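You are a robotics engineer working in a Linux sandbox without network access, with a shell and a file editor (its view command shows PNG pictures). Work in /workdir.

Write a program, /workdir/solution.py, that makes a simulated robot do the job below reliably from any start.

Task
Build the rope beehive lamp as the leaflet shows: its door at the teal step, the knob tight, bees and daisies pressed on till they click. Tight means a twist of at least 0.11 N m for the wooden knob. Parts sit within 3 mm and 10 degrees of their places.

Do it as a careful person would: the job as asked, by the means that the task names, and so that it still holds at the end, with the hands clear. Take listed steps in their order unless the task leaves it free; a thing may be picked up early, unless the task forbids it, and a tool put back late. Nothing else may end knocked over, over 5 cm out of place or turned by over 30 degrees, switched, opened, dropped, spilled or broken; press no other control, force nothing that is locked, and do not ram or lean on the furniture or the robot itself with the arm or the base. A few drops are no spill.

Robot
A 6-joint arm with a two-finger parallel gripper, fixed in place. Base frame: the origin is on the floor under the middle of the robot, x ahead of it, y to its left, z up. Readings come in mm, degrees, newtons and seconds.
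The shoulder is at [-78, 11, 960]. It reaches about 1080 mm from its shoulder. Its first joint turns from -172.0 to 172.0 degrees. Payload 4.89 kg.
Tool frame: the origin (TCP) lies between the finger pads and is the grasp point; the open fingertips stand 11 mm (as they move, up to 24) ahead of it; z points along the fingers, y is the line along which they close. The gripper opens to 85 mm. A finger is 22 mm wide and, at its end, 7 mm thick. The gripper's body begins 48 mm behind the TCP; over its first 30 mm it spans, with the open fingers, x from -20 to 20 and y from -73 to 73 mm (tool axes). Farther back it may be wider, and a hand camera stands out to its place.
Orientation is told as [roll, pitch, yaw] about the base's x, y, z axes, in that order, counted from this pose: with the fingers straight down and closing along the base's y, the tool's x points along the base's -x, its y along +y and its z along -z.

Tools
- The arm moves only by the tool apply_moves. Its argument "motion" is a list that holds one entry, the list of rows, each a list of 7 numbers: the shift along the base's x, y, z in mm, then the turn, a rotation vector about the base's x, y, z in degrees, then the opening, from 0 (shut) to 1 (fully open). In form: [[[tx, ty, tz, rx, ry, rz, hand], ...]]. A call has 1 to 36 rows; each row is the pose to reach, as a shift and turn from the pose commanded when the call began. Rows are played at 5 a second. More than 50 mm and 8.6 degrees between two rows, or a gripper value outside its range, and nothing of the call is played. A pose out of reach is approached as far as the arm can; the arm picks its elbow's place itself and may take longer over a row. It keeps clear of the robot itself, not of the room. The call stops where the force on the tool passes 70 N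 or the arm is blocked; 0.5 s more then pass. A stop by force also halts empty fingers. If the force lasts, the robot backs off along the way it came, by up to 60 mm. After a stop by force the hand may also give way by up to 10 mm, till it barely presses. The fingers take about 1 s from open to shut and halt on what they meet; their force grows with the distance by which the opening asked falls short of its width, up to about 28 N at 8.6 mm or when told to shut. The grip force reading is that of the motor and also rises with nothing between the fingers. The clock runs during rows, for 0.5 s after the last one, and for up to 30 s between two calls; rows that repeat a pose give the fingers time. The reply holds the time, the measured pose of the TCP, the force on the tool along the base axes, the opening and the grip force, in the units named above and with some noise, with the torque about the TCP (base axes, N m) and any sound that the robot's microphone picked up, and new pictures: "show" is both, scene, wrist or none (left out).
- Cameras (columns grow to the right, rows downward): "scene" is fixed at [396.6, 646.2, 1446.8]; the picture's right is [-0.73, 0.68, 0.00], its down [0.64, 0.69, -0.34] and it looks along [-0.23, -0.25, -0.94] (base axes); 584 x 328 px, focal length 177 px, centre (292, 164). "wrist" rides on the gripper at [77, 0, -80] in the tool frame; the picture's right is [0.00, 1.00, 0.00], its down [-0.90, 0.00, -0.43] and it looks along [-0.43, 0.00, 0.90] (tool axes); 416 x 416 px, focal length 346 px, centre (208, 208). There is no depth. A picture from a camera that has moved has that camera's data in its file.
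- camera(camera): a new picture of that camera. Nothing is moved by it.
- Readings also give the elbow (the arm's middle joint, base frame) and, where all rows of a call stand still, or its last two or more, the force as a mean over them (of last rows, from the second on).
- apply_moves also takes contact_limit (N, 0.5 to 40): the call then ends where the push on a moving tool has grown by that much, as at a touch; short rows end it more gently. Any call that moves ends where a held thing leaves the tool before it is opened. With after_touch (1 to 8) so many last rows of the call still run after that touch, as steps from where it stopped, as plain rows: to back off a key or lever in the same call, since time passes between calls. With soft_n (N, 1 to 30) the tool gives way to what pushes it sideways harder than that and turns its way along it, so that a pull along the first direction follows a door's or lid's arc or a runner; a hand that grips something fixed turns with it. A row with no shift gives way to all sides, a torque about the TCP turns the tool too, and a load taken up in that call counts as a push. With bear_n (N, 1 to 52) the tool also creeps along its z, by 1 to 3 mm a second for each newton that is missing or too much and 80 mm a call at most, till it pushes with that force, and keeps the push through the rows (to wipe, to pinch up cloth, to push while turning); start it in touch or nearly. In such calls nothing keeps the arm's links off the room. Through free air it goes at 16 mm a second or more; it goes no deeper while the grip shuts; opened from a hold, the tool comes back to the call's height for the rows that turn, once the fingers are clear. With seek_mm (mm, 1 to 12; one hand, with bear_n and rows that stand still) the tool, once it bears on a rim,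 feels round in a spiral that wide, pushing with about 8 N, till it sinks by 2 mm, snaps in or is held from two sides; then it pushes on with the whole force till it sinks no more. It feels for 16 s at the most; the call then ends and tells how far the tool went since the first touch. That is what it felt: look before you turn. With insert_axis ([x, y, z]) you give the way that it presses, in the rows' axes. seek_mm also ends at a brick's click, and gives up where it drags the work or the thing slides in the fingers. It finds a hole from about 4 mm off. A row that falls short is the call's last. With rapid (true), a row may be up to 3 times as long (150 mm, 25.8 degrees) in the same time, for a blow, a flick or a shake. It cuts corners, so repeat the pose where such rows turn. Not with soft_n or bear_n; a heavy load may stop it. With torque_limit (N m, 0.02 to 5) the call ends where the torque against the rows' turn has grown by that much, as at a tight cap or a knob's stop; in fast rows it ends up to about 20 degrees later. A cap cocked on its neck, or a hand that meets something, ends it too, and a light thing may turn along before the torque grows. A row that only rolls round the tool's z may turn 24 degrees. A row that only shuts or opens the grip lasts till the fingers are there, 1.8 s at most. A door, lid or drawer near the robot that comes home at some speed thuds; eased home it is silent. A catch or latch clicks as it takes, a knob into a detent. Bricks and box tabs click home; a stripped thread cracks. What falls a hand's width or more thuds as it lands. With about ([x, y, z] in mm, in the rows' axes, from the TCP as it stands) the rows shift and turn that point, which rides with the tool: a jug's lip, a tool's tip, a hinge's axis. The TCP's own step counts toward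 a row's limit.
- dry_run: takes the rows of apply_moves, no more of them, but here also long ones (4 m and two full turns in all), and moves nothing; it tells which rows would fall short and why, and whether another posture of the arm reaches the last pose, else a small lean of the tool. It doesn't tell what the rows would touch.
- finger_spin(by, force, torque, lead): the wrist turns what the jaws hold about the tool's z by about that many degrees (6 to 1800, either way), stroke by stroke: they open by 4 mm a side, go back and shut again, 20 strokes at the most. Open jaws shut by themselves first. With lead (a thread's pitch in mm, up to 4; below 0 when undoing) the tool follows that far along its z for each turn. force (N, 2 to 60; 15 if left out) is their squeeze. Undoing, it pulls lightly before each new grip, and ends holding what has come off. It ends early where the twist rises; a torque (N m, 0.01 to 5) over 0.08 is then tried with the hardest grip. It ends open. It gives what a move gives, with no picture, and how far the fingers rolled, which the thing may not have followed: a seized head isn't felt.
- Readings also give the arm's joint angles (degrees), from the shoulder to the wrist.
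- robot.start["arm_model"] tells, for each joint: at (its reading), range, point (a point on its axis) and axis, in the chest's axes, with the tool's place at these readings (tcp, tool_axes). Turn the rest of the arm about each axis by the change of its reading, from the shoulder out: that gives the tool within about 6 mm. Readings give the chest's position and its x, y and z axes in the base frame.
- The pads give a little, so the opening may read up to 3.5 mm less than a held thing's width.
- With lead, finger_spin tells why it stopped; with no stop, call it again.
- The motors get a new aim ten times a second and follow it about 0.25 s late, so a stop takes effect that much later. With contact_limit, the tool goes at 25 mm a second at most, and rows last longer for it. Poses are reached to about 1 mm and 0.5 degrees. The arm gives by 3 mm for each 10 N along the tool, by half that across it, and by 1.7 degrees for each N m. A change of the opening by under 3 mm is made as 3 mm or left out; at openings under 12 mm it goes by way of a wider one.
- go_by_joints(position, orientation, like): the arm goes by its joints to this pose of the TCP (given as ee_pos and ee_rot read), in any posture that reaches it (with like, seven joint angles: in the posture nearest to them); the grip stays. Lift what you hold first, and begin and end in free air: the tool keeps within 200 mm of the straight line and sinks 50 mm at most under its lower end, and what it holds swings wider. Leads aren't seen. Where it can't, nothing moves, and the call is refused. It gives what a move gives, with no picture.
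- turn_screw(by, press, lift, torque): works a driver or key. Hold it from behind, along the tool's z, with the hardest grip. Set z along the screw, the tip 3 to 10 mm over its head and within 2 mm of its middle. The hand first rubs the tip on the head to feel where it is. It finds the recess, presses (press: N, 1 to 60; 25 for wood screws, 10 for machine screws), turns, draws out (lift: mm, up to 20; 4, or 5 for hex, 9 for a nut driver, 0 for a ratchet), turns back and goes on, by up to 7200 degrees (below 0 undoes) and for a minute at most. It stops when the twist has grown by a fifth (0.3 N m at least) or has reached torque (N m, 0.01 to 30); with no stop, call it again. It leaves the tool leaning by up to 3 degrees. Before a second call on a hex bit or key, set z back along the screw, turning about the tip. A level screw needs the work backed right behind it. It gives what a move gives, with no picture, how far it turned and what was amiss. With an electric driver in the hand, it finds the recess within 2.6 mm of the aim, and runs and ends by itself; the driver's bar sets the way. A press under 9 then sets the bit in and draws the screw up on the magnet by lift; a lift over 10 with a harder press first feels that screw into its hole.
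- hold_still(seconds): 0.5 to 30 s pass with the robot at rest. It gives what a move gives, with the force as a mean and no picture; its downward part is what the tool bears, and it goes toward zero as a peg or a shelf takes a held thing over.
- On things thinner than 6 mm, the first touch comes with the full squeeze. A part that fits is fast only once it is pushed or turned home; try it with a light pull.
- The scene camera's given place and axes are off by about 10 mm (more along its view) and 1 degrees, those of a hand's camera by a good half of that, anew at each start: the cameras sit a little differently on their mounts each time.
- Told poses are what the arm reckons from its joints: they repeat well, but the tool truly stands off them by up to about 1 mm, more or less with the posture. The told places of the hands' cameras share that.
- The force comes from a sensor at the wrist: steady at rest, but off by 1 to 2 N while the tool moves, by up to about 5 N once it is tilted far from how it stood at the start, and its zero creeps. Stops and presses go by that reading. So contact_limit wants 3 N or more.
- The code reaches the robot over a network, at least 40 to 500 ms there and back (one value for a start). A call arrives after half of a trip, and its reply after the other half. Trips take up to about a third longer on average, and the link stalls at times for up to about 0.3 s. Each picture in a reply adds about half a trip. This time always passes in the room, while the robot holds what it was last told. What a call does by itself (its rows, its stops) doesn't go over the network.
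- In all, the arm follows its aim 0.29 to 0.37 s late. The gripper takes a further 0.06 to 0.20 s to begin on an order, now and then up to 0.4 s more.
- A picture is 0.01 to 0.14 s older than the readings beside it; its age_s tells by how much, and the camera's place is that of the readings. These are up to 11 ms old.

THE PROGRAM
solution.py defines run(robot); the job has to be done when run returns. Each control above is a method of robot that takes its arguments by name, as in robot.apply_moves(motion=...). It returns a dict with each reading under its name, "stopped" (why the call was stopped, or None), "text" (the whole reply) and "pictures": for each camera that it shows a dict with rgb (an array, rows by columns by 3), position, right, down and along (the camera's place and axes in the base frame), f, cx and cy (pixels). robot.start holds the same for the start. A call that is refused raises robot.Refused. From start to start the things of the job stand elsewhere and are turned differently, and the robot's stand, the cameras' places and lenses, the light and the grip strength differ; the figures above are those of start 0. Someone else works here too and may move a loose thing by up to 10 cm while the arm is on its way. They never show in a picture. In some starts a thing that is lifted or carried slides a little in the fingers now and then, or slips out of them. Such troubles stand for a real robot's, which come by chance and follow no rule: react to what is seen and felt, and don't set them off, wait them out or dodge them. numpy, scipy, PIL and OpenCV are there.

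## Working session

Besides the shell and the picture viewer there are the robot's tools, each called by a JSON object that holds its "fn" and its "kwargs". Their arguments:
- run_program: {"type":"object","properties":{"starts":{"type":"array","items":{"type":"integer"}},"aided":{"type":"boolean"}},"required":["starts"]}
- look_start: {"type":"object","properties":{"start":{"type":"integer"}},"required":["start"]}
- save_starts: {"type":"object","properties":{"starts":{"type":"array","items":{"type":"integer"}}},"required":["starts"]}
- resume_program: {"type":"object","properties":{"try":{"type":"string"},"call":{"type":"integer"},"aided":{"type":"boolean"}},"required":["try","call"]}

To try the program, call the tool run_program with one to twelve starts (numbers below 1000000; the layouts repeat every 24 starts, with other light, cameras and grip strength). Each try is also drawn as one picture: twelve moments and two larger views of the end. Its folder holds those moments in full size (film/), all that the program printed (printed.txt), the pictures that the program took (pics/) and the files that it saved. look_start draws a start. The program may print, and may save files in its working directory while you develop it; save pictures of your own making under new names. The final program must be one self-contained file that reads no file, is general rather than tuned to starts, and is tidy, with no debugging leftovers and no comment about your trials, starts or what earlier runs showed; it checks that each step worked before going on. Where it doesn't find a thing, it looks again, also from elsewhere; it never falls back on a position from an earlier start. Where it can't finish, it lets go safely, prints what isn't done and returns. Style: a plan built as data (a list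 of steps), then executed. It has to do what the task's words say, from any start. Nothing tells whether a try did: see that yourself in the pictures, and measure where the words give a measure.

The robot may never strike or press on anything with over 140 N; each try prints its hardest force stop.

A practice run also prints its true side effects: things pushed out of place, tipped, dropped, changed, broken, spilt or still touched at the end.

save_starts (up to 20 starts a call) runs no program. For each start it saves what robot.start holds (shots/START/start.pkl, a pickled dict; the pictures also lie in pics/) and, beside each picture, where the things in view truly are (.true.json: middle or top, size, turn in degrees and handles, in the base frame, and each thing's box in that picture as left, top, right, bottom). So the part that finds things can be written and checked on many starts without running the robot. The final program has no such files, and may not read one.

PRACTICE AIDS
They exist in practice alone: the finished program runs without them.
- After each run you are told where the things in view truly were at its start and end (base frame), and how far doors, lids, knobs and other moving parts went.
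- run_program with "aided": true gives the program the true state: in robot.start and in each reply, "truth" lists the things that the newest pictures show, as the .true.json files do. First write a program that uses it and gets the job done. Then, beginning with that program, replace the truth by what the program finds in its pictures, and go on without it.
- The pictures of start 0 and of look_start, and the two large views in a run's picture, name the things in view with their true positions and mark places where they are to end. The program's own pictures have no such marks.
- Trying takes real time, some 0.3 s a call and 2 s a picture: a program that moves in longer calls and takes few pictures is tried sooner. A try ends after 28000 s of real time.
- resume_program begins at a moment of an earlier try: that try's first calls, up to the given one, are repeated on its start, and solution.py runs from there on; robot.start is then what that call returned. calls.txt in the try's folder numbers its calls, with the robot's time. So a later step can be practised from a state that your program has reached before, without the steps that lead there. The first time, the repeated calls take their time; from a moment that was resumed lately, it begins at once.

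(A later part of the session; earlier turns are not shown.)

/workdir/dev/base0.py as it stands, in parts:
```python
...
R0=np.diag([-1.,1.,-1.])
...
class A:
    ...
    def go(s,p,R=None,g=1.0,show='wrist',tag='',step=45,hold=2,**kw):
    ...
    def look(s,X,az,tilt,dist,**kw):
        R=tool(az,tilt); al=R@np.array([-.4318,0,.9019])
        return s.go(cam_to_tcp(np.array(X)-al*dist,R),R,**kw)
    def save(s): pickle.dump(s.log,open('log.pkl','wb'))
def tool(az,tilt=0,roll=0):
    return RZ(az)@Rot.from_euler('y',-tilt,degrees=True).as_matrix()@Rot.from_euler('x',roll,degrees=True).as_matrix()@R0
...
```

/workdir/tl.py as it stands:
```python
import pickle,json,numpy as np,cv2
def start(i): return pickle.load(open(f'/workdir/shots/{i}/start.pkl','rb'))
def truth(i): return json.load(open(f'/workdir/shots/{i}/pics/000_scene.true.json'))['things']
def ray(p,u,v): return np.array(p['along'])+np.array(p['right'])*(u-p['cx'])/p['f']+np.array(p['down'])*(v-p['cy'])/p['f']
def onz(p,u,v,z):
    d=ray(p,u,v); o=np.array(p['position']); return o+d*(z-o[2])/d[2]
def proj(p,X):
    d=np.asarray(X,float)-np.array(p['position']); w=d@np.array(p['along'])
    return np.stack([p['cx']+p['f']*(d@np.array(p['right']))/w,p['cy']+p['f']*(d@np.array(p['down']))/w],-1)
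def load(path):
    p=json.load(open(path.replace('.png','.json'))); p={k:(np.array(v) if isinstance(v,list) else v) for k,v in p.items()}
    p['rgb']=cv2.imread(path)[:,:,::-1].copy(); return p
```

View /workdir/m.png

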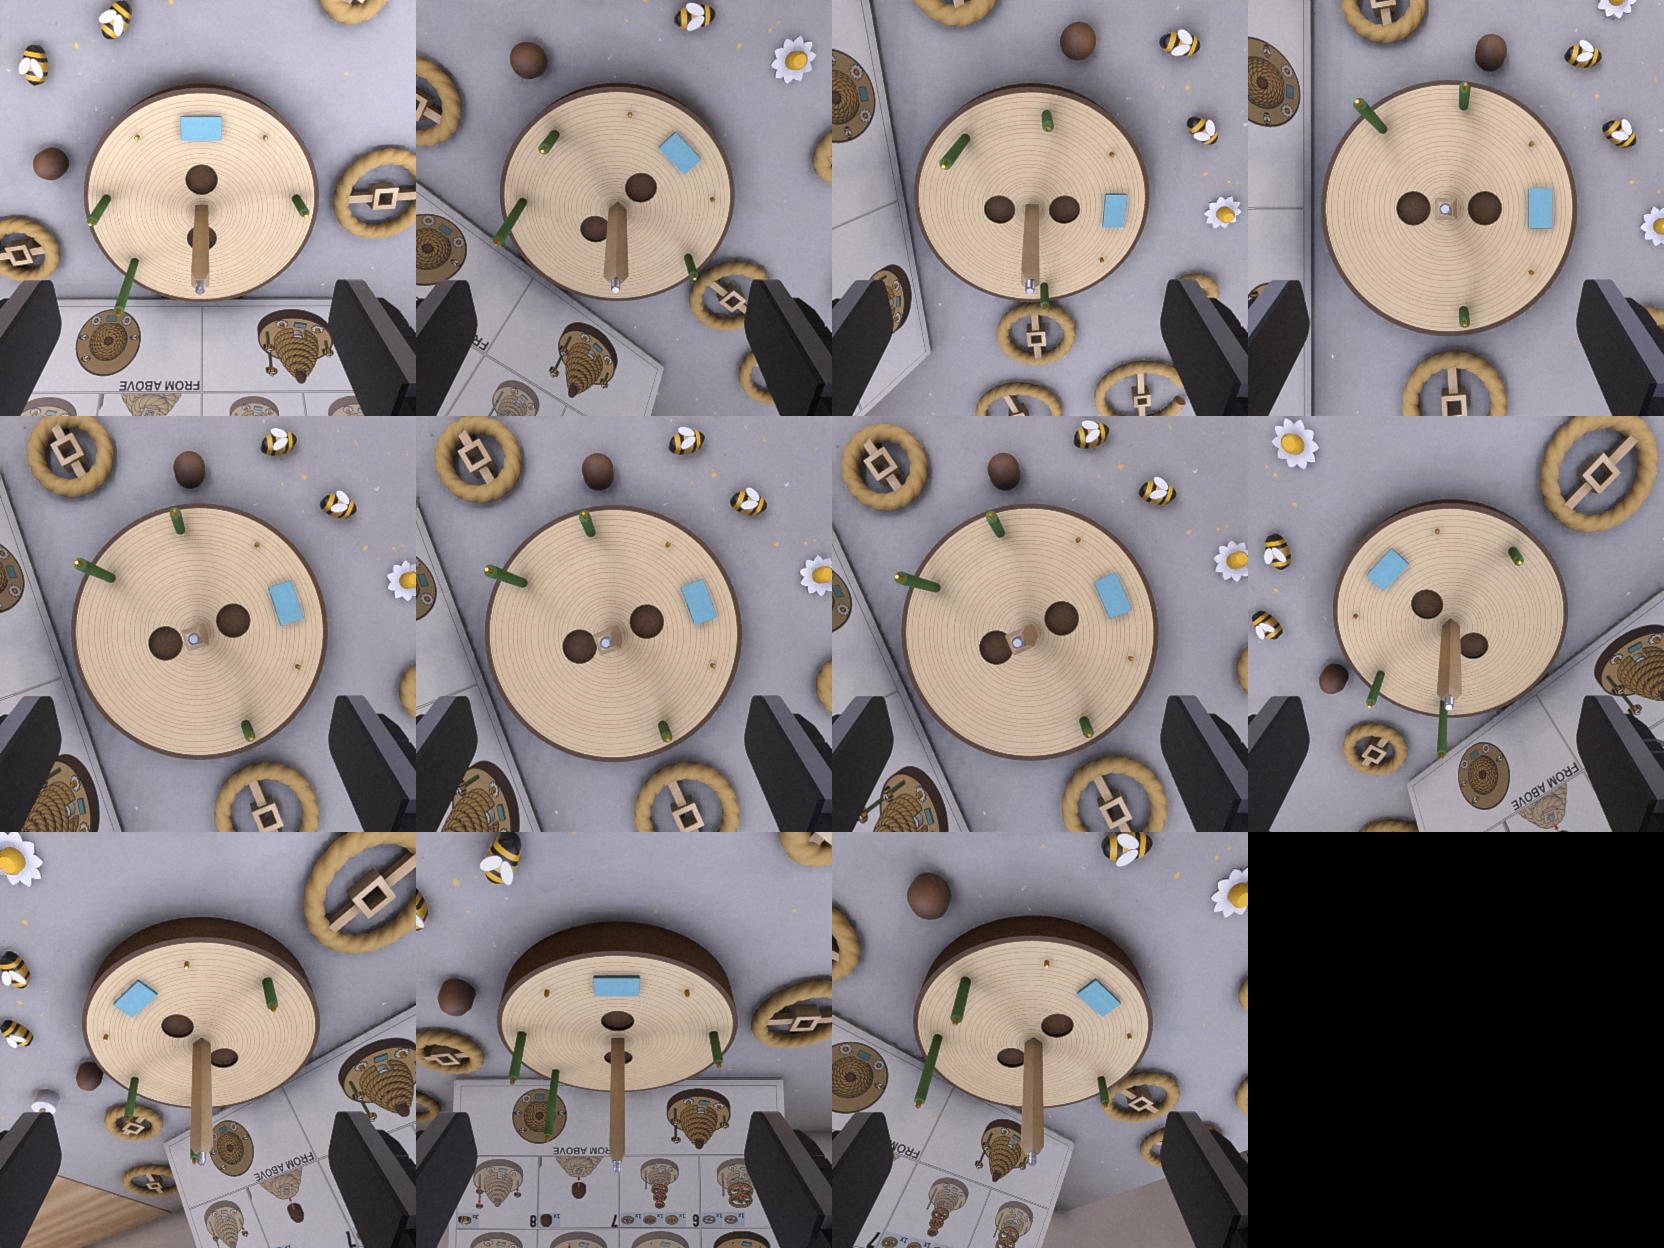

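View /workdir/m0.png

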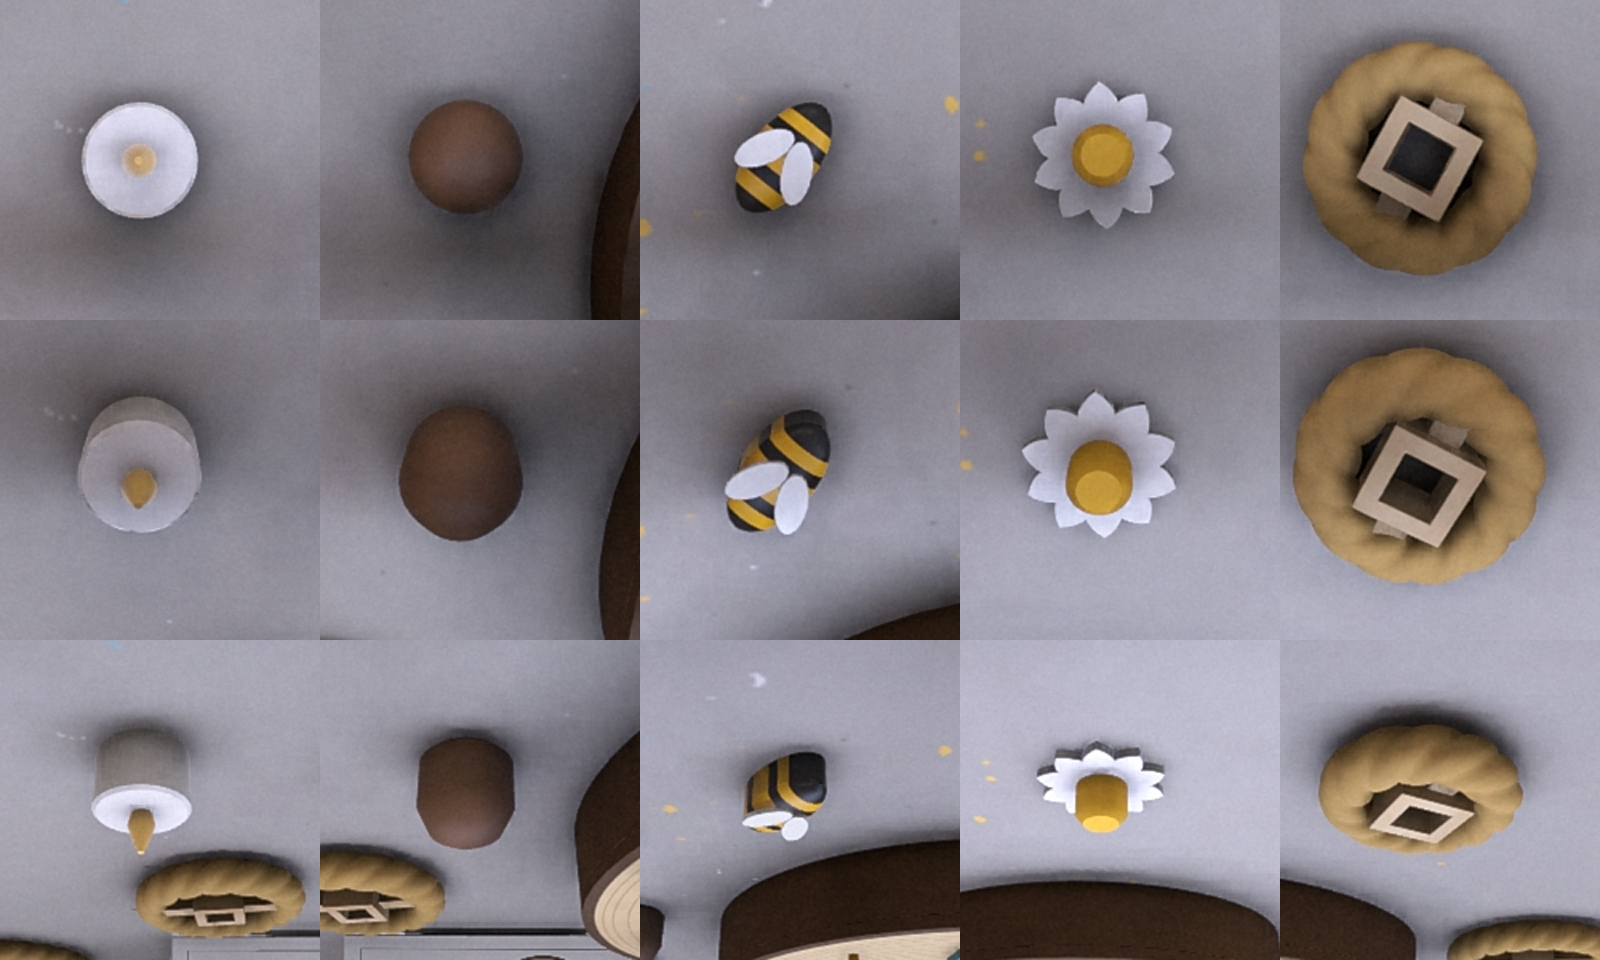

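```bash
cd /workdir; cat > dev/g1.py <<'EOF'
import sys; sys.path.insert(0,'/workdir')
import pickle,numpy as np,cv2
from scipy.spatial.transform import Rotation as Rot
from scipy.optimize import least_squares
np.set_printoptions(precision=2,suppress=True,linewidth=150)
class V:
    def __init__(s,p):
        s.rgb=p['rgb'].astype(np.float32); s.R0=np.stack([p['right'],p['down'],p['along']],1); s.R0=Rot.from_matrix(s.R0).as_matrix(); s.o0=np.array(p['position'],float); s.f=p['f']; s.c=np.array([p['cx'],p['cy']])-0.5
    def proj(s,X,m):
        R=s.R0@Rot.from_rotvec(m[3:6],degrees=True).as_matrix(); o=s.o0+s.R0@m[:3]
        d=(X-o)@R; x=d[...,:2]/d[...,2:]
        if len(m)>6: x=x*(1+m[6]/100)*(1+m[7]/100*(x**2).sum(-1,keepdims=True))
        return s.c+s.f*x
def circ(x,y,r,z,n):
    a=np.arange(n)*2*np.pi/n; return np.stack([x+r*np.cos(a),y+r*np.sin(a),z+0*a],1)
def rect(x,y,w,h,z,n):
    c=np.array([[-1,-1],[1,-1],[1,1],[-1,1],[-1,-1]])*[w/2,h/2]+[x,y]; t=np.linspace(.12,.88,n)[:,None]
    P=np.vstack([c[i]*(1-t)+c[i+1]*t for i in range(4)]); T=np.vstack([np.tile(c[i+1]-c[i],(n,1)) for i in range(4)])
    return np.c_[P,np.full(len(P),z)],np.c_[T/np.linalg.norm(T,axis=1,keepdims=True),np.zeros(len(P))]
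def ctan(n): a=np.arange(n)*2*np.pi/n; return np.stack([-np.sin(a),np.cos(a),0*a],1)
def world(P,b): return P@Rot.from_euler('z',b[3],degrees=True).as_matrix().T+b[:3]
def search(img,uv,n,reach):
    s=np.arange(-reach-1,reach+1.01,.5); xy=(uv[:,None]+n[:,None]*s[None,:,None]).astype(np.float32)
    pr=cv2.remap(img,xy[...,0],xy[...,1],cv2.INTER_CUBIC,borderMode=cv2.BORDER_REPLICATE)
    g=pr[:,:-2]-pr[:,2:]; k=g[:,1:-1].argmax(1)+1; i=np.arange(len(k))
    a,b,c=g[i,k-1],g[i,k],g[i,k+1]; d=np.clip((a-c)/(2*np.minimum(a-2*b+c,-1e-6)),-1,1)
    return s[1:-1][k]+d*.5,b
EOF
cat > dev/g2.py <<'EOF'
from g1 import *
L=pickle.load(open('/workdir/runs/005_start0/log.pkl','rb'))
views=[V(r['pictures']['wrist']) for t,r in L if t=='base']
lum=np.array([.33,.33,.33],np.float32)
def model(g):
    P,T=rect(0,g[3],g[4],g[5],g[6],10)
    return [(circ(0,0,g[0],0,120),ctan(120),lum),(circ(0,-g[1],g[2],0,36),ctan(36),-lum),(circ(0,g[1],g[2],0,36),ctan(36),-lum),(P,T,np.array([-.5,0,.5],np.float32))]
x=np.r_[np.zeros(8),433,716,770,-45, 104,31,15,-82,35,21,2]
for it,reach in enumerate((12,8,5,3,2,2)):
    obs=[]
    for v in views:
        o=[]
        for P,T,w in model(x[12:]):
            uv=v.proj(world(P,x[8:12]),x[:8]); t=v.proj(world(P+T*.1,x[8:12]),x[:8])-uv; t/=np.linalg.norm(t,axis=1,keepdims=True); n=np.stack([-t[:,1],t[:,0]],1)
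            d,s=search(v.rgb@w,uv,n,reach); o.append((uv+n*d[:,None],n,s>12))
        obs.append(o)
    def res(x):
        M=model(x[12:]); r=[]
        for v,o in zip(views,obs):
            for (P,T,w),(q,n,ok) in zip(M,o): r.append((((v.proj(world(P,x[8:12]),x[:8])-q)*n).sum(1))[ok])
        return np.concatenate(r+[x[6:8]*FIX])
    FIX=100 if len(sys.argv)<2 else 0
    s=least_squares(res,x,loss='cauchy',f_scale=reach/6); x=s.x; print(x,np.median(abs(s.fun)))
np.save('/workdir/dev/x0.npy',x)
# per-view base offsets
for v,o in zip(views,obs):
    M=model(x[12:])
    def r1(b): return np.concatenate([(((v.proj(world(P,b),x[:8])-q)*n).sum(1))[ok] for (P,T,w),(q,n,ok) in zip(M,o)])
    s=least_squares(r1,x[8:12],loss='cauchy',f_scale=.3); print(s.x-x[8:12],np.median(abs(s.fun)))
EOF
cd dev; python3 g2.py free; python3 g2.py
```

```text
[  3.77   0.85   6.99   0.18   0.34   0.26   1.49  -3.25 434.48 716.32 772.33 -45.32 102.59  29.7   13.1  -75.14  33.7   20.     2.84] 0.2225525554861485
[  3.56   1.57   6.83   0.31   0.38   0.09   0.89  -1.66 434.49 716.31 772.4  -45.17 103.14  29.83  14.13 -75.5   33.88  20.05   2.9 ] 0.1384463677728967
[  3.5    1.62   6.52   0.32   0.39   0.07   0.91  -1.34 434.48 716.31 772.4  -45.16 103.18  29.83  14.15 -75.53  33.9   20.04   2.9 ] 0.12825788144026606
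[  3.53   1.66   6.18   0.33   0.38   0.07   0.92  -1.01 434.47 716.3  772.39 -45.17 103.25  29.85  14.17 -75.58  33.92  20.05   2.85] 0.12559960127579767
[  3.61   1.67   6.07   0.33   0.37   0.09   0.92  -0.86 434.47 716.29 772.39 -45.19 103.26  29.85  14.18 -75.6   33.92  20.06   2.82] 0.12387149245554123
[  3.6    1.67   6.06   0.33   0.37   0.09   0.9   -0.8  434.47 716.29 772.4  -45.19 103.28  29.85  14.18 -75.62  33.92  20.06   2.78] 0.12560822110431433
[-0.22 -0.14  0.13  0.01] 0.087340819472135
[-0.1   0.05  0.07 -0.03] 0.07639025040826339
[-0.08 -0.09 -0.12  0.05] 0.06107970805024456
[ 0.14 -0.01 -0.27  0.09] 0.07709057296466486
[ 0.1  -0.02 -0.18  0.01] 0.09335708417778908
[0.11 0.29 0.19 0.04] 0.08772498134158987
[-0.08  0.04  0.08  0.02] 0.08744455105382111
[ 0.1  -0.04 -0.27  0.02] 0.08392261530503609
[ 0.03 -0.09  0.17 -0.01] 0.09113893794242528
[-0.26 -0.13  0.38  0.05] 0.09171256644852382
[-0.09 -0.29  0.1  -0.09] 0.09585588266920822
[  4.25   1.32   6.34   0.27   0.26   0.34   0.    -0.   434.49 716.33 772.49 -45.42 103.87  30.17  13.31 -76.2   34.17  20.2    2.78] 0.2283273156652167
[  3.83   1.8    6.84   0.36   0.33   0.13   0.    -0.   434.5  716.31 772.48 -45.22 103.81  30.08  14.25 -76.05  34.12  20.15   2.88] 0.14146051173293545
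[  3.75   1.83   6.81   0.37   0.35   0.11   0.    -0.   434.49 716.31 772.48 -45.21 103.81  30.06  14.26 -76.05  34.12  20.14   2.86] 0.12944044108405175
[  3.73   1.85   6.71   0.37   0.35   0.11   0.    -0.   434.48 716.3  772.48 -45.21 103.85  30.06  14.27 -76.07  34.12  20.15   2.82] 0.1286333281379363
[  3.74   1.86   6.67   0.37   0.35   0.11   0.    -0.   434.48 716.3  772.49 -45.22 103.86  30.06  14.27 -76.08  34.14  20.16   2.75] 0.12630995724781963
[  3.76   1.86   6.76   0.37   0.35   0.12   0.    -0.   434.48 716.29 772.49 -45.23 103.83  30.05  14.27 -76.06  34.11  20.15   2.75] 0.12831900943102417
[-0.23 -0.15  0.18  0.01] 0.08629615384645417
[-0.1   0.03  0.1  -0.01] 0.08405413031175438
[-0.07 -0.09 -0.09  0.08] 0.06769402925574747
[ 0.14 -0.03 -0.27  0.08] 0.07900504055164997
[ 0.1  -0.02 -0.2  -0.01] 0.10240082079838267
[0.11 0.3  0.16 0.03] 0.09221251507839975
[-0.07  0.05  0.05  0.01] 0.08708827315299282
[ 0.08 -0.05 -0.24  0.03] 0.09941288814569343
[ 0.06 -0.09  0.16 -0.  ] 0.10084927606649374
[-0.21 -0.07  0.32  0.05] 0.08969739758446967
[-0.09 -0.24  0.08 -0.08] 0.10924295935005064
```

```bash
cd /workdir; cat > dev/e2.py <<'EOF'
def run(robot):
    a=A(robot)
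    b=np.array([434.5,716.3,772.]); f=np.array([.7071,.7071,0]); l=np.array([-.7071,.7071,0]); z=np.array([0,0,1.])
    a.go(b-f*200+z*300,tool(45),show='none')
    a.look(b+z*110,45,0,150,tag='post')
    a.look(b+z*100,45,35,170,tag='post')
    a.look(b+z*100,90,35,170,tag='post')
    a.look(b+z*100,0,35,170,tag='post')
    a.go(a.p+z*60,show='none')
    a.look(b+z*60-l*85+f*20,45,35,200,tag='stem')
    a.look(b+z*60-l*85+f*20,110,30,200,tag='stem')
    a.go(b-f*200+z*200,tool(45),show='none')
    a.look(b-l*56-f*66,45,35,170,tag='peg')
    a.look(b+l*66-f*50,45,35,180,tag='peg')
    a.look(b-f*50,45,30,190,tag='socket')
    a.go(b-f*200+z*200,tool(45),show='none')
    for nm,X in (('narrow',(610,624,748)),('broad',(797,633,748)),('door',(626,339,748)),('door',(128,819,748)),('wide',(218,960,748)),('middle',(305,839,748))):
        a.go([a.p[0],a.p[1],960],show='none'); a.go([X[0],X[1],960],show='none')
        a.look(X,45,0,240,tag=nm)
    a.go([a.p[0],a.p[1],960],show='none')
    for X,az in (((371,558,747),97),((445,531,747),124)):
        a.look(X,az,0,140,tag='bee'); a.look(X,az,45,170,tag='bee');  a.look(X,az-90,45,170,tag='bee')
        a.go(a.p+z*60,show='none')
    a.save()
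EOF
cat dev/base0.py dev/e2.py > solution.py
```

```text
(no output)
```

{"fn": "run_program", "kwargs": {"starts": [0]}}

```text
start 0: the program ran to its end; ended at 95 s after 40 calls; force stops 0; side effects: none; picture: runs/006_start0/film.png
truly, at the start (base frame, mm): wood slice base middle [433.0, 716.0, 815.0], turned -45.0 degrees; battery tea light middle [557.0, 525.0, 756.0], turned 34.0 degrees; battery tea light middle [54.0, 735.0, 756.0], turned 13.0 degrees; door rope coil middle [128.0, 819.0, 748.0], turned -36.0 degrees; door rope coil middle [626.0, 339.0, 748.0], turned -67.0 degrees; wide rope coil middle [218.0, 960.0, 748.0], turned -25.0 degrees; broad rope coil middle [797.0, 633.0, 748.0], turned 10.0 degrees; middle rope coil middle [305.0, 839.0, 748.0], turned -41.0 degrees; narrow rope coil middle [610.0, 624.0, 748.0], turned -35.0 degrees; top rope coil middle [220.0, 672.0, 748.0], turned 16.0 degrees; wooden knob middle [507.0, 590.0, 753.0], turned -125.0 degrees; resin bee middle [445.0, 531.0, 747.0], turned -146.0 degrees; resin bee middle [371.0, 558.0, 747.0], turned -173.0 degrees; resin bee middle [522.0, 443.0, 747.0], turned -111.0 degrees; wooden daisy middle [283.0, 590.0, 747.0], turned 12.0 degrees; wooden daisy middle [462.0, 470.0, 747.0], turned -179.0 degrees
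truly, at the end (base frame, mm): wood slice base middle [433.0, 716.0, 815.0], turned -45.0 degrees; battery tea light middle [557.0, 525.0, 756.0], turned 34.0 degrees; battery tea light middle [54.0, 735.0, 756.0], turned 13.0 degrees; door rope coil middle [128.0, 819.0, 748.0], turned -36.0 degrees; door rope coil middle [626.0, 339.0, 748.0], turned -67.0 degrees; wide rope coil middle [218.0, 960.0, 748.0], turned -25.0 degrees; broad rope coil middle [797.0, 633.0, 748.0], turned 10.0 degrees; middle rope coil middle [305.0, 839.0, 748.0], turned -41.0 degrees; narrow rope coil middle [610.0, 624.0, 748.0], turned -35.0 degrees; top rope coil middle [220.0, 672.0, 748.0], turned 16.0 degrees; wooden knob middle [507.0, 590.0, 753.0], turned -125.0 degrees; resin bee middle [445.0, 531.0, 747.0], turned -146.0 degrees; resin bee middle [371.0, 558.0, 747.0], turned -173.0 degrees; resin bee middle [522.0, 443.0, 747.0], turned -111.0 degrees; wooden daisy middle [283.0, 590.0, 747.0], turned 12.0 degrees; wooden daisy middle [462.0, 470.0, 747.0], turned -179.0 degrees
```

```bash
cd /workdir; python3 -c "
import pickle,numpy as np,cv2
L=pickle.load(open('runs/006_start0/log.pkl','rb'))
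ims=[r['pictures']['wrist']['rgb'][:,:,::-1] for t,r in L if t not in('','start')]
def c(i,h,s): return cv2.resize(ims[i][208-h:208+h,208-h:208+h],(s,s),interpolation=cv2.INTER_CUBIC)
rows=[[c(i,70,400) for i in range(4)],[c(4,130,400),c(5,130,400),c(6,60,400),c(8,80,400)],[c(i,115,400) for i in (9,11,12,14)],[c(i,55,400) for i in (15,16,17,20)]]
cv2.imwrite('m.png',np.vstack([np.hstack(r) for r in rows]))
"
```

```text
(no output)
```

View /workdir/m.png

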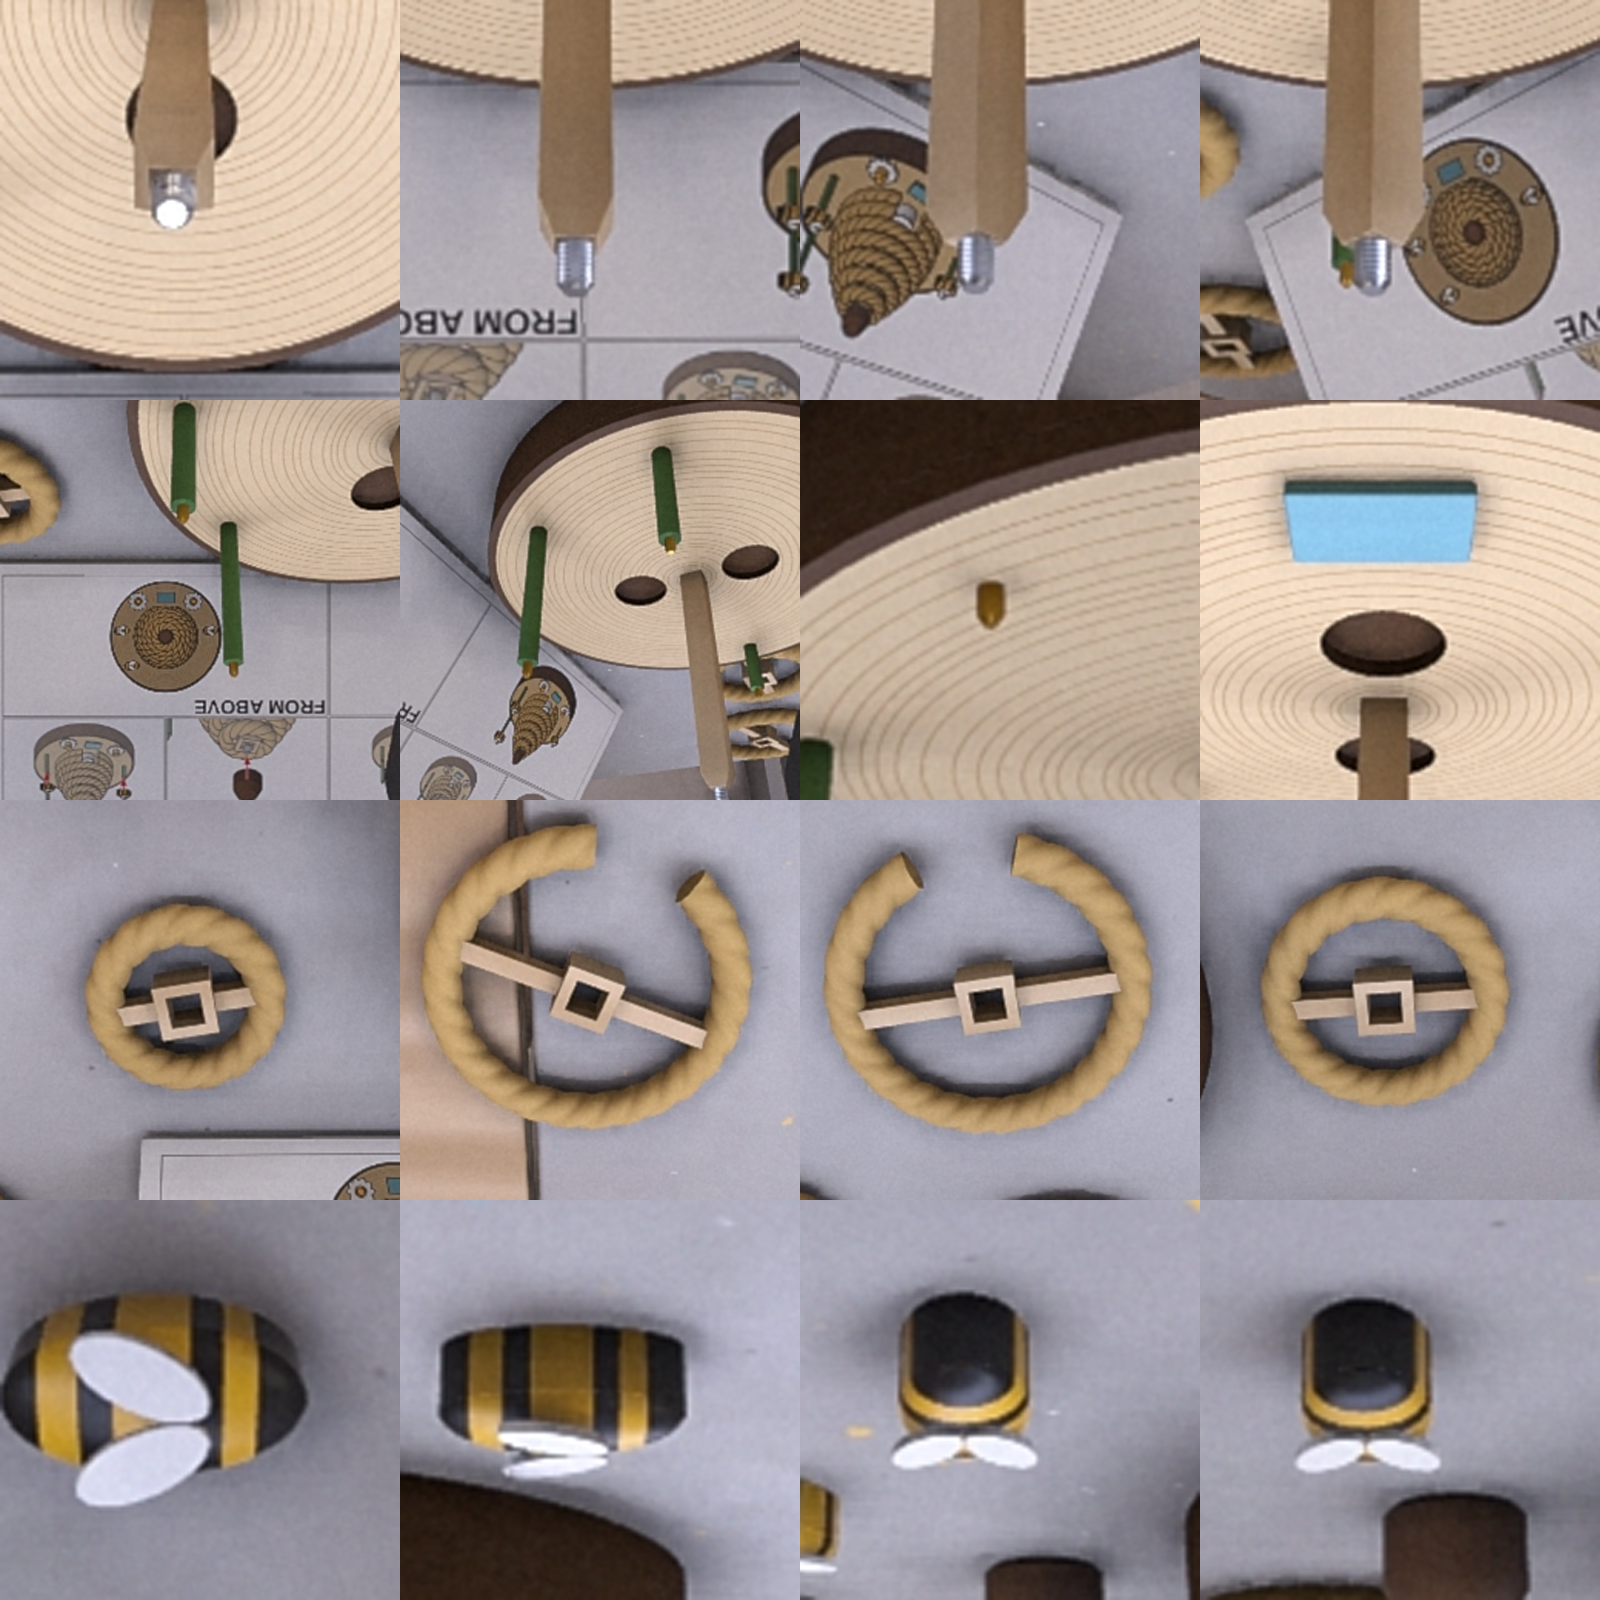

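```bash
cd /workdir/dev; cat > g3.py <<'EOF'
from g1 import *
X0=np.load('x0.npy'); m=X0[:6]; B=X0[8:12]
L5=pickle.load(open('/workdir/runs/005_start0/log.pkl','rb')); L6=pickle.load(open('/workdir/runs/006_start0/log.pkl','rb'))
def vs(L,*tags): return [V(r['pictures']['wrist']) for t,r in L if t in tags]
def rev(prof,x=0,y=0,n=32,sy=1): return np.vstack([circ(0,0,r,z,n)*[1,sy,1]+[x,y,0] for r,z in prof])
def sq(h,z): return np.array([[-h,-h,z],[h,-h,z],[h,h,z],[-h,h,z]],float)
tiles=[]
def fit(name,views,model,x,reaches=(6,4,3,2,2),thr=6,show=(0,1,2),half=40):
    x=np.array(x,float); x00=x.copy()
    for reach in reaches:
        obs=[]
        for v in views:
            o=[]
            for P,w in model(x):
                h=cv2.convexHull(v.proj(P,m).astype(np.float32))[:,0].astype(float); e=np.roll(h,-1,0)-h; ln=np.linalg.norm(e,axis=1); cs=np.r_[0,np.cumsum(ln)]
                s=np.linspace(0,cs[-1],60,endpoint=False)+.1; i=np.clip(np.searchsorted(cs,s)-1,0,len(h)-1); t=e[i]/ln[i,None]; uv=h[i]+t*(s-cs[i])[:,None]; n=np.stack([t[:,1],-t[:,0]],1)
                d,st=search(v.rgb@np.array(w,np.float32),uv,n,reach); o.append((uv+n*d[:,None],n,(st>thr)&(abs(uv-208).max(1)<200)))
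            obs.append(o)
        def res(x):
            M=model(x); return np.concatenate([((v.proj(P,m)@n.T).max(0)-(q*n).sum(1))[ok] for v,o in zip(views,obs) for (P,w),(q,n,ok) in zip(M,o)]+[(x-x00)*.03])
        s=least_squares(res,x,loss='cauchy',f_scale=reach/6); x=s.x
    print(name,x,'%.2f'%np.median(abs(s.fun)))
    for k in show:
        v=views[k]; c=v.proj(model(x)[0][0].mean(0),m); c=np.clip(c.round().astype(int),half,416-half); S=200/(2*half)
        im=cv2.resize(v.rgb[c[1]-half:c[1]+half,c[0]-half:c[0]+half,::-1].astype(np.uint8),(200,200),interpolation=cv2.INTER_CUBIC)
        for P,w in model(x):
            h=cv2.convexHull(((v.proj(P,m)-c+half+.5)*S-.5).astype(np.float32)); cv2.polylines(im,[(h*16).astype(np.int32)],True,(0,0,255),1,cv2.LINE_AA,4)
        tiles.append(im)
    return x
Y=(.5,.5,-1); LUM=(.33,.33,.33); DK=(-.33,-.33,-.33); G=(-1,1,0); RED=(1,-.5,-.5)
def sheet():
    t=tiles+[tiles[0]*0]*(-len(tiles)%8); cv2.imwrite('/workdir/m.png',np.vstack([np.hstack(t[i:i+8]) for i in range(0,len(t),8)]))
EOF
cat > g4.py <<'EOF'
from g3 import *
base=vs(L5,'base')
def tri(views,uvs):
    r=least_squares(lambda X:np.concatenate([v.proj(world(X[None],B),m)[0]-u for v,u in zip(views,uvs)]),[0,0,0.]); return r.x
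for nm,a,b,c,d in (('mid',(91,224),(541,150),(1464,85),(512,1079)),('tall',(118,312),(497,243),(1360,103),(549,1138)),('short',(305,215),(695,278),(1464,322),(718,1066)),('pegR',(136,138),(630,115),(1531,144),(546,994)),('pegL',(265,138),(713,199),(1531,272),(687,994))):
    X=tri([base[i] for i in (0,1,3,9)],[np.array(u)%416 for u in (a,b,c,d)])
    allv=base+vs(L6,'stem','peg')
    if 'peg' in nm: fit(nm,allv,lambda x:[(world(rev([(x[3],0),(x[3],x[2]-2),(.6,x[2])],x[0],x[1]),B),(0,0,-1))],[X[0],X[1],6.5,2],(3,2,2),show=(13 if nm=='pegR' else 14,),half=15)
    else: fit(nm,allv,lambda x:[(world(rev([(x[3],0),(x[3],x[2])],x[0],x[1]),B),G),(world(rev([(2,x[2]),(2,x[4]-2),(.6,x[4])],x[0],x[1]),B),(1,-.5,-.5))],[X[0],X[1],X[2]-6,4,X[2]],(3,2,2),show=(9,12),half=60)
fit('post',vs(L6,'post')+base,lambda x:[(world(np.vstack([sq(x[2],0),sq(x[2],x[3]),sq(x[5],x[4])])+[x[0],x[1],0],B),(1,0,-1)),(world(rev([(x[6],x[4]),(x[6],x[7]-1.5),(x[6]-1.2,x[7])],x[0],x[1]),B),(-1,0,1))],[0,0,5.5,101,107,3.2,3,117],(4,3,2,2),show=(1,2),half=150)
fit('knob',vs(L5,'knob'),lambda x:[(rev([(x[2],0),(x[2],x[3]),(x[4],x[5]),(x[6],27)],x[0],x[1])+[0,0,740.5],(.2,-.4,-.6))],[508.5,590,14,16,10,24,4],half=50)
fit('light',vs(L5,'light'),lambda x:[(rev([(x[2],x[3]),(x[4],x[5]),(.8,x[6])],x[0],x[1])+[0,0,740.5],Y),(rev([(x[7],x[3])],x[0],x[1])+[0,0,740.5],LUM)],[558.5,525,2.5,20,3.8,24,32,14],half=50)
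fit('daisy',vs(L5,'daisy'),lambda x:[(rev([(x[2],x[3]),(x[2],x[4]),(x[5],x[6])],x[0],x[1])+[0,0,740.5],Y)],[284.3,590.5,8,3.5,13,6,15],half=60)
for v,p in ((vs(L5,'top'),(221.3,672.5,740.5,16)),(vs(L6,'narrow'),(611.3,624,740.5,-35)),(vs(L6,'middle'),(306.3,839.5,740.5,-41))):
    fit('hub',v,lambda x:[(world(sq(x[4],15.4),np.r_[x[0],x[1],x[2],x[3]]),(1,0,0)),(world(sq(x[5],15.4),np.r_[x[0],x[1],x[2],x[3]]),(-1,0,0))],[*p,10.5,6],show=range(len(v)),half=70)
def bee(x):
    b=np.r_[x[0],x[1],740.5,x[2]]
    e=circ(0,0,1,0,32); body=np.vstack([e*[x[3],x[4],0],e*[x[3],x[4],0]+[0,0,x[5]],e*[x[3]*x[7],x[4]*x[7],0]+[0,0,x[6]]])
    W=[world(e*[x[8],x[9],0],[x[10],s*x[11],x[12],-s*x[13]]) for s in (1,-1)]
    return [(world(body,b),(0,0,-1))]+[(world(w,b),(0,0,1)) for w in W]
x=fit('bee',vs(L5,'bee')+vs(L6,'bee')[:3],bee,[372.4,558.5,-173,16,8.5,10,13.5,.75,8,3.7,-1.5,4.7,15,25],show=range(6),half=55)
sheet()
EOF
python3 g4.py
```

```text
mid [ 86.02 -12.07  45.85   3.86  50.61] 0.39
tall [66.41 56.05 70.85  3.89 76.18] 0.34
short [-86.43 -12.29  30.92   3.86  34.53] 0.35
pegR [ 53.64 -68.65   6.38   1.82] 0.17
pegL [-53.63 -68.81   6.51   1.83] 0.17
post [ -0.26  -0.24   5.89 100.38 109.32  -0.     2.66 118.02] 0.44
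knob [507.32 590.77  13.96  16.34   9.9   24.32   4.69] 0.13
light [557.95 525.08   2.4   19.24   3.89  23.96  32.22  14.12] 0.22
daisy [284.08 590.26   7.43   3.19  11.43   5.08  14.92] 0.14
hub [220.76 671.93 740.68  15.49  10.93   6.45] 0.16
hub [611.16 624.31 740.6  -34.81  11.04   6.47] 0.09
hub [305.74 839.56 740.36 -41.11  10.94   6.42] 0.13
bee [ 371.69  558.36 -173.3    15.85    8.29    9.87   13.97    0.47    7.55    3.59   -1.09    4.86   14.87   26.91] 0.28
```

View /workdir/m.png

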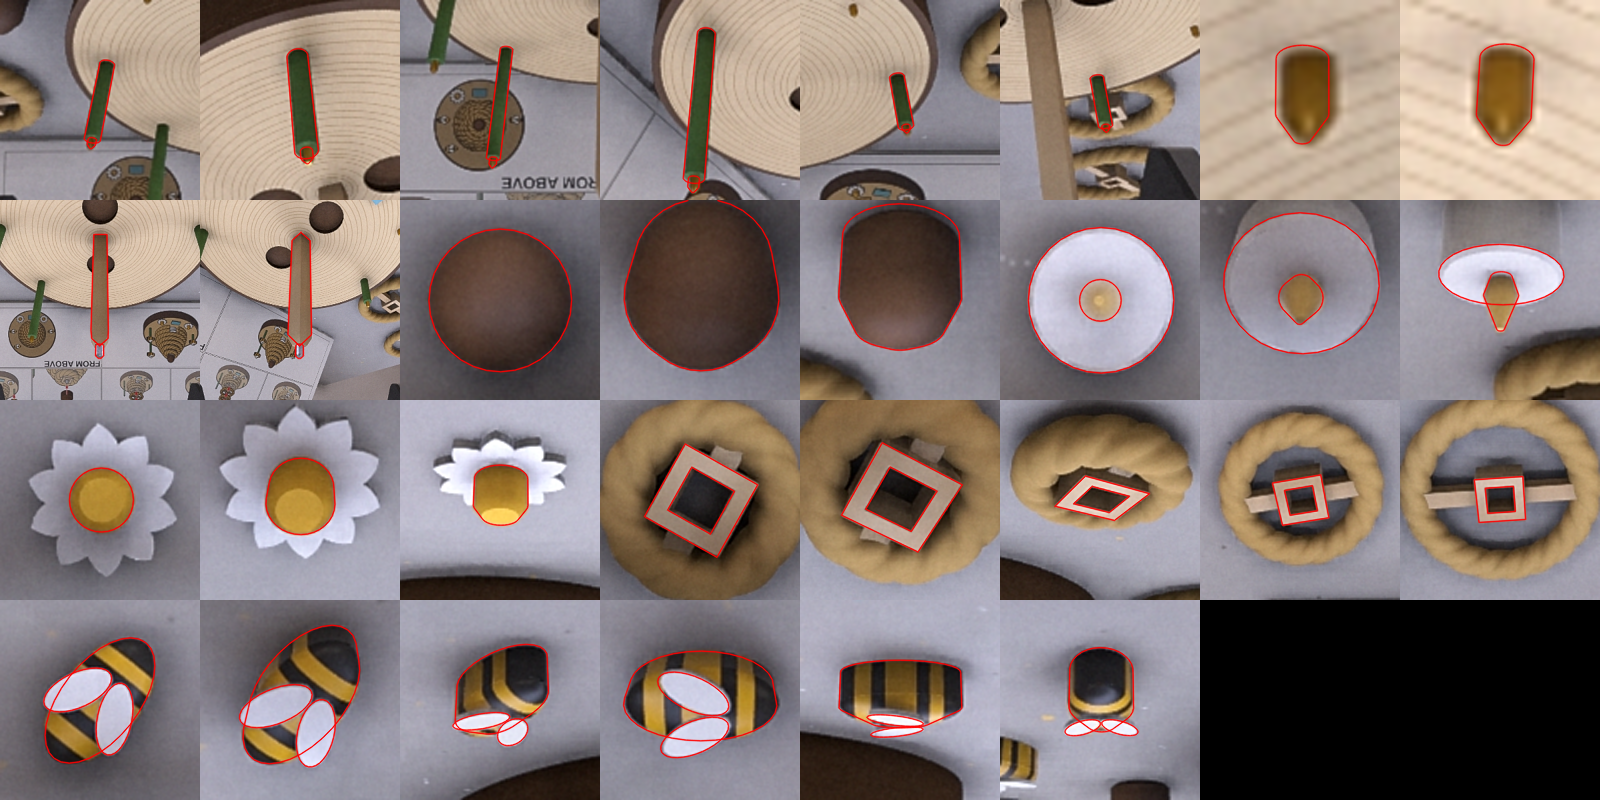

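```bash
cd /workdir; python3 -c "
from tl import *
import pickle
np.set_printoptions(precision=1,suppress=True)
for t,r in pickle.load(open('runs/006_start0/log.pkl','rb')):
    if 'err' in r and abs(r['err'][0]).max()>1.5: print(t,r['ee_pos'],r['err'],r['joint angles'],r['text'][:300].replace('\n',' | '))
for i in range(24):
    o=[]
    for x in truth(i):
        c=np.array(x['centre'][:2])-[60,0]; r=np.hypot(*c)
        if r>(860 if 'base' not in x['name'] else 740): o.append('%s r=%d spoke-radial=%d'%(x['name'].split()[0],r,(x['yaw']-np.degrees(np.arctan2(c[1],c[0]))+90)%180-90))
    m=start(i)['arm_model']
    print(i,m['point'][0],o)
"
```

```text
 [703.3, 619.0, 958.8] (array([-93.7, -14. ,  -1.2]), array([ 0.4, -0.4,  0. ])) [35.2, 71.4, 0.0, 3.0, 74.9, 89.9, -9.6] t: 42.9 | ee_pos: [703.3, 619.0, 958.8] | ee_rot: [0.0, -0.4, 44.8] | contact_force: [-0.1, -0.5, 0.4] | wrist_torque: [0.05, -0.01, 0.0] | opening: 85.2 | finger_force: 0.1 | joint angles: [35.2, 71.4, 0.0, 3.0, 74.9, 89.9, -9.6] | elbow: [384.8, 238.0, 1095.0] | out of reach, approached as far as the arm can: row 3
broad [709.3, 617.0, 949.9] (array([-68.9,   2.8,  65.4]), array([ 0.4, -0.4, -0.2])) [34.9, 73.0, 0.0, 1.2, 74.6, 89.9, -9.9] t: 44.0 | ee_pos: [709.3, 617.0, 949.9] | ee_rot: [0.0, -0.5, 44.8] | contact_force: [-0.3, -0.2, 0.0] | wrist_torque: [0.03, -0.03, -0.01] | opening: 85.2 | finger_force: 0.0 | joint angles: [34.9, 73.0, 0.0, 1.2, 74.6, 89.9, -9.9] | elbow: [388.8, 237.9, 1083.9] | out of reach, approached as far as the arm can: row
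 [166.8, 884.5, 958.5] (array([-51.2, -75.5,  -1.5]), array([ 0.1,  0.1, -0. ])) [74.4, 72.2, 0.0, 1.4, 73.6, 89.9, 29.6] t: 61.9 | ee_pos: [166.8, 884.5, 958.5] | ee_rot: [0.1, 0.1, 44.8] | contact_force: [-0.1, -0.4, 0.3] | wrist_torque: [0.04, -0.01, 0.0] | opening: 85.2 | finger_force: 0.1 | joint angles: [74.4, 72.2, 0.0, 1.4, 73.6, 89.9, 29.6] | elbow: [162.0, 391.8, 1090.0] | out of reach, approached as far as the arm can: row 3 
wide [170.3, 888.3, 950.8] (array([-28.9, -52.9,  66.3]), array([ 0.4, -0.3, -0.2])) [74.3, 72.3, 0.0, 2.4, 75.2, 90.1, 29.5] t: 63.1 | ee_pos: [170.3, 888.3, 950.8] | ee_rot: [0.1, -0.5, 44.8] | contact_force: [0.0, -0.4, 0.3] | wrist_torque: [0.04, 0.01, 0.02] | opening: 85.2 | finger_force: 0.1 | joint angles: [74.3, 72.3, 0.0, 2.4, 75.2, 90.1, 29.5] | elbow: [163.0, 392.0, 1089.1] | out of reach, approached as far as the arm can: row 1 
0 [60.0, 0.0, 0.0] ['wood r=807 spoke-radial=72', 'wide r=972 spoke-radial=74', 'broad r=971 spoke-radial=-30', 'middle r=874 spoke-radial=65']
1 [60.0, 0.0, 0.0] ['wood r=760 spoke-radial=71', 'wide r=920 spoke-radial=71', 'middle r=881 spoke-radial=-88']
2 [60.0, 0.0, 0.0] []
3 [60.0, 0.0, 0.0] ['wide r=956 spoke-radial=22']
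4 [60.0, 0.0, 0.0] []
5 [60.0, 0.0, 0.0] ['wide r=930 spoke-radial=65']
6 [60.0, 0.0, 0.0] ['wide r=963 spoke-radial=-12']
7 [60.0, 0.0, 0.0] ['wide r=968 spoke-radial=70']
8 [60.0, 0.0, 0.0] ['wide r=921 spoke-radial=-50']
9 [60.0, 0.0, 0.0] ['wide r=914 spoke-radial=-37']
10 [60.0, 0.0, 0.0] ['wood r=740 spoke-radial=61', 'wide r=953 spoke-radial=64', 'middle r=883 spoke-radial=82']
11 [60.0, 0.0, 0.0] []
12 [60.0, 0.0, 0.0] ['wide r=979 spoke-radial=43', 'broad r=865 spoke-radial=-11']
13 [60.0, 0.0, 0.0] ['wood r=751 spoke-radial=71', 'wide r=975 spoke-radial=15', 'broad r=907 spoke-radial=50', 'middle r=881 spoke-radial=-88']
14 [60.0, 0.0, 0.0] ['wide r=987 spoke-radial=73']
15 [60.0, 0.0, 0.0] ['wide r=952 spoke-radial=43']
16 [60.0, 0.0, 0.0] []
17 [60.0, 0.0, 0.0] ['wide r=941 spoke-radial=-37']
18 [60.0, 0.0, 0.0] ['wide r=913 spoke-radial=-33', 'broad r=860 spoke-radial=56']
19 [60.0, 0.0, 0.0] ['wide r=902 spoke-radial=10']
20 [60.0, 0.0, 0.0] ['wide r=962 spoke-radial=-21', 'middle r=864 spoke-radial=86']
21 [60.0, 0.0, 0.0] []
22 [60.0, 0.0, 0.0] ['wide r=974 spoke-radial=-85', 'middle r=863 spoke-radial=45']
23 [60.0, 0.0, 0.0] ['wide r=907 spoke-radial=27']
```

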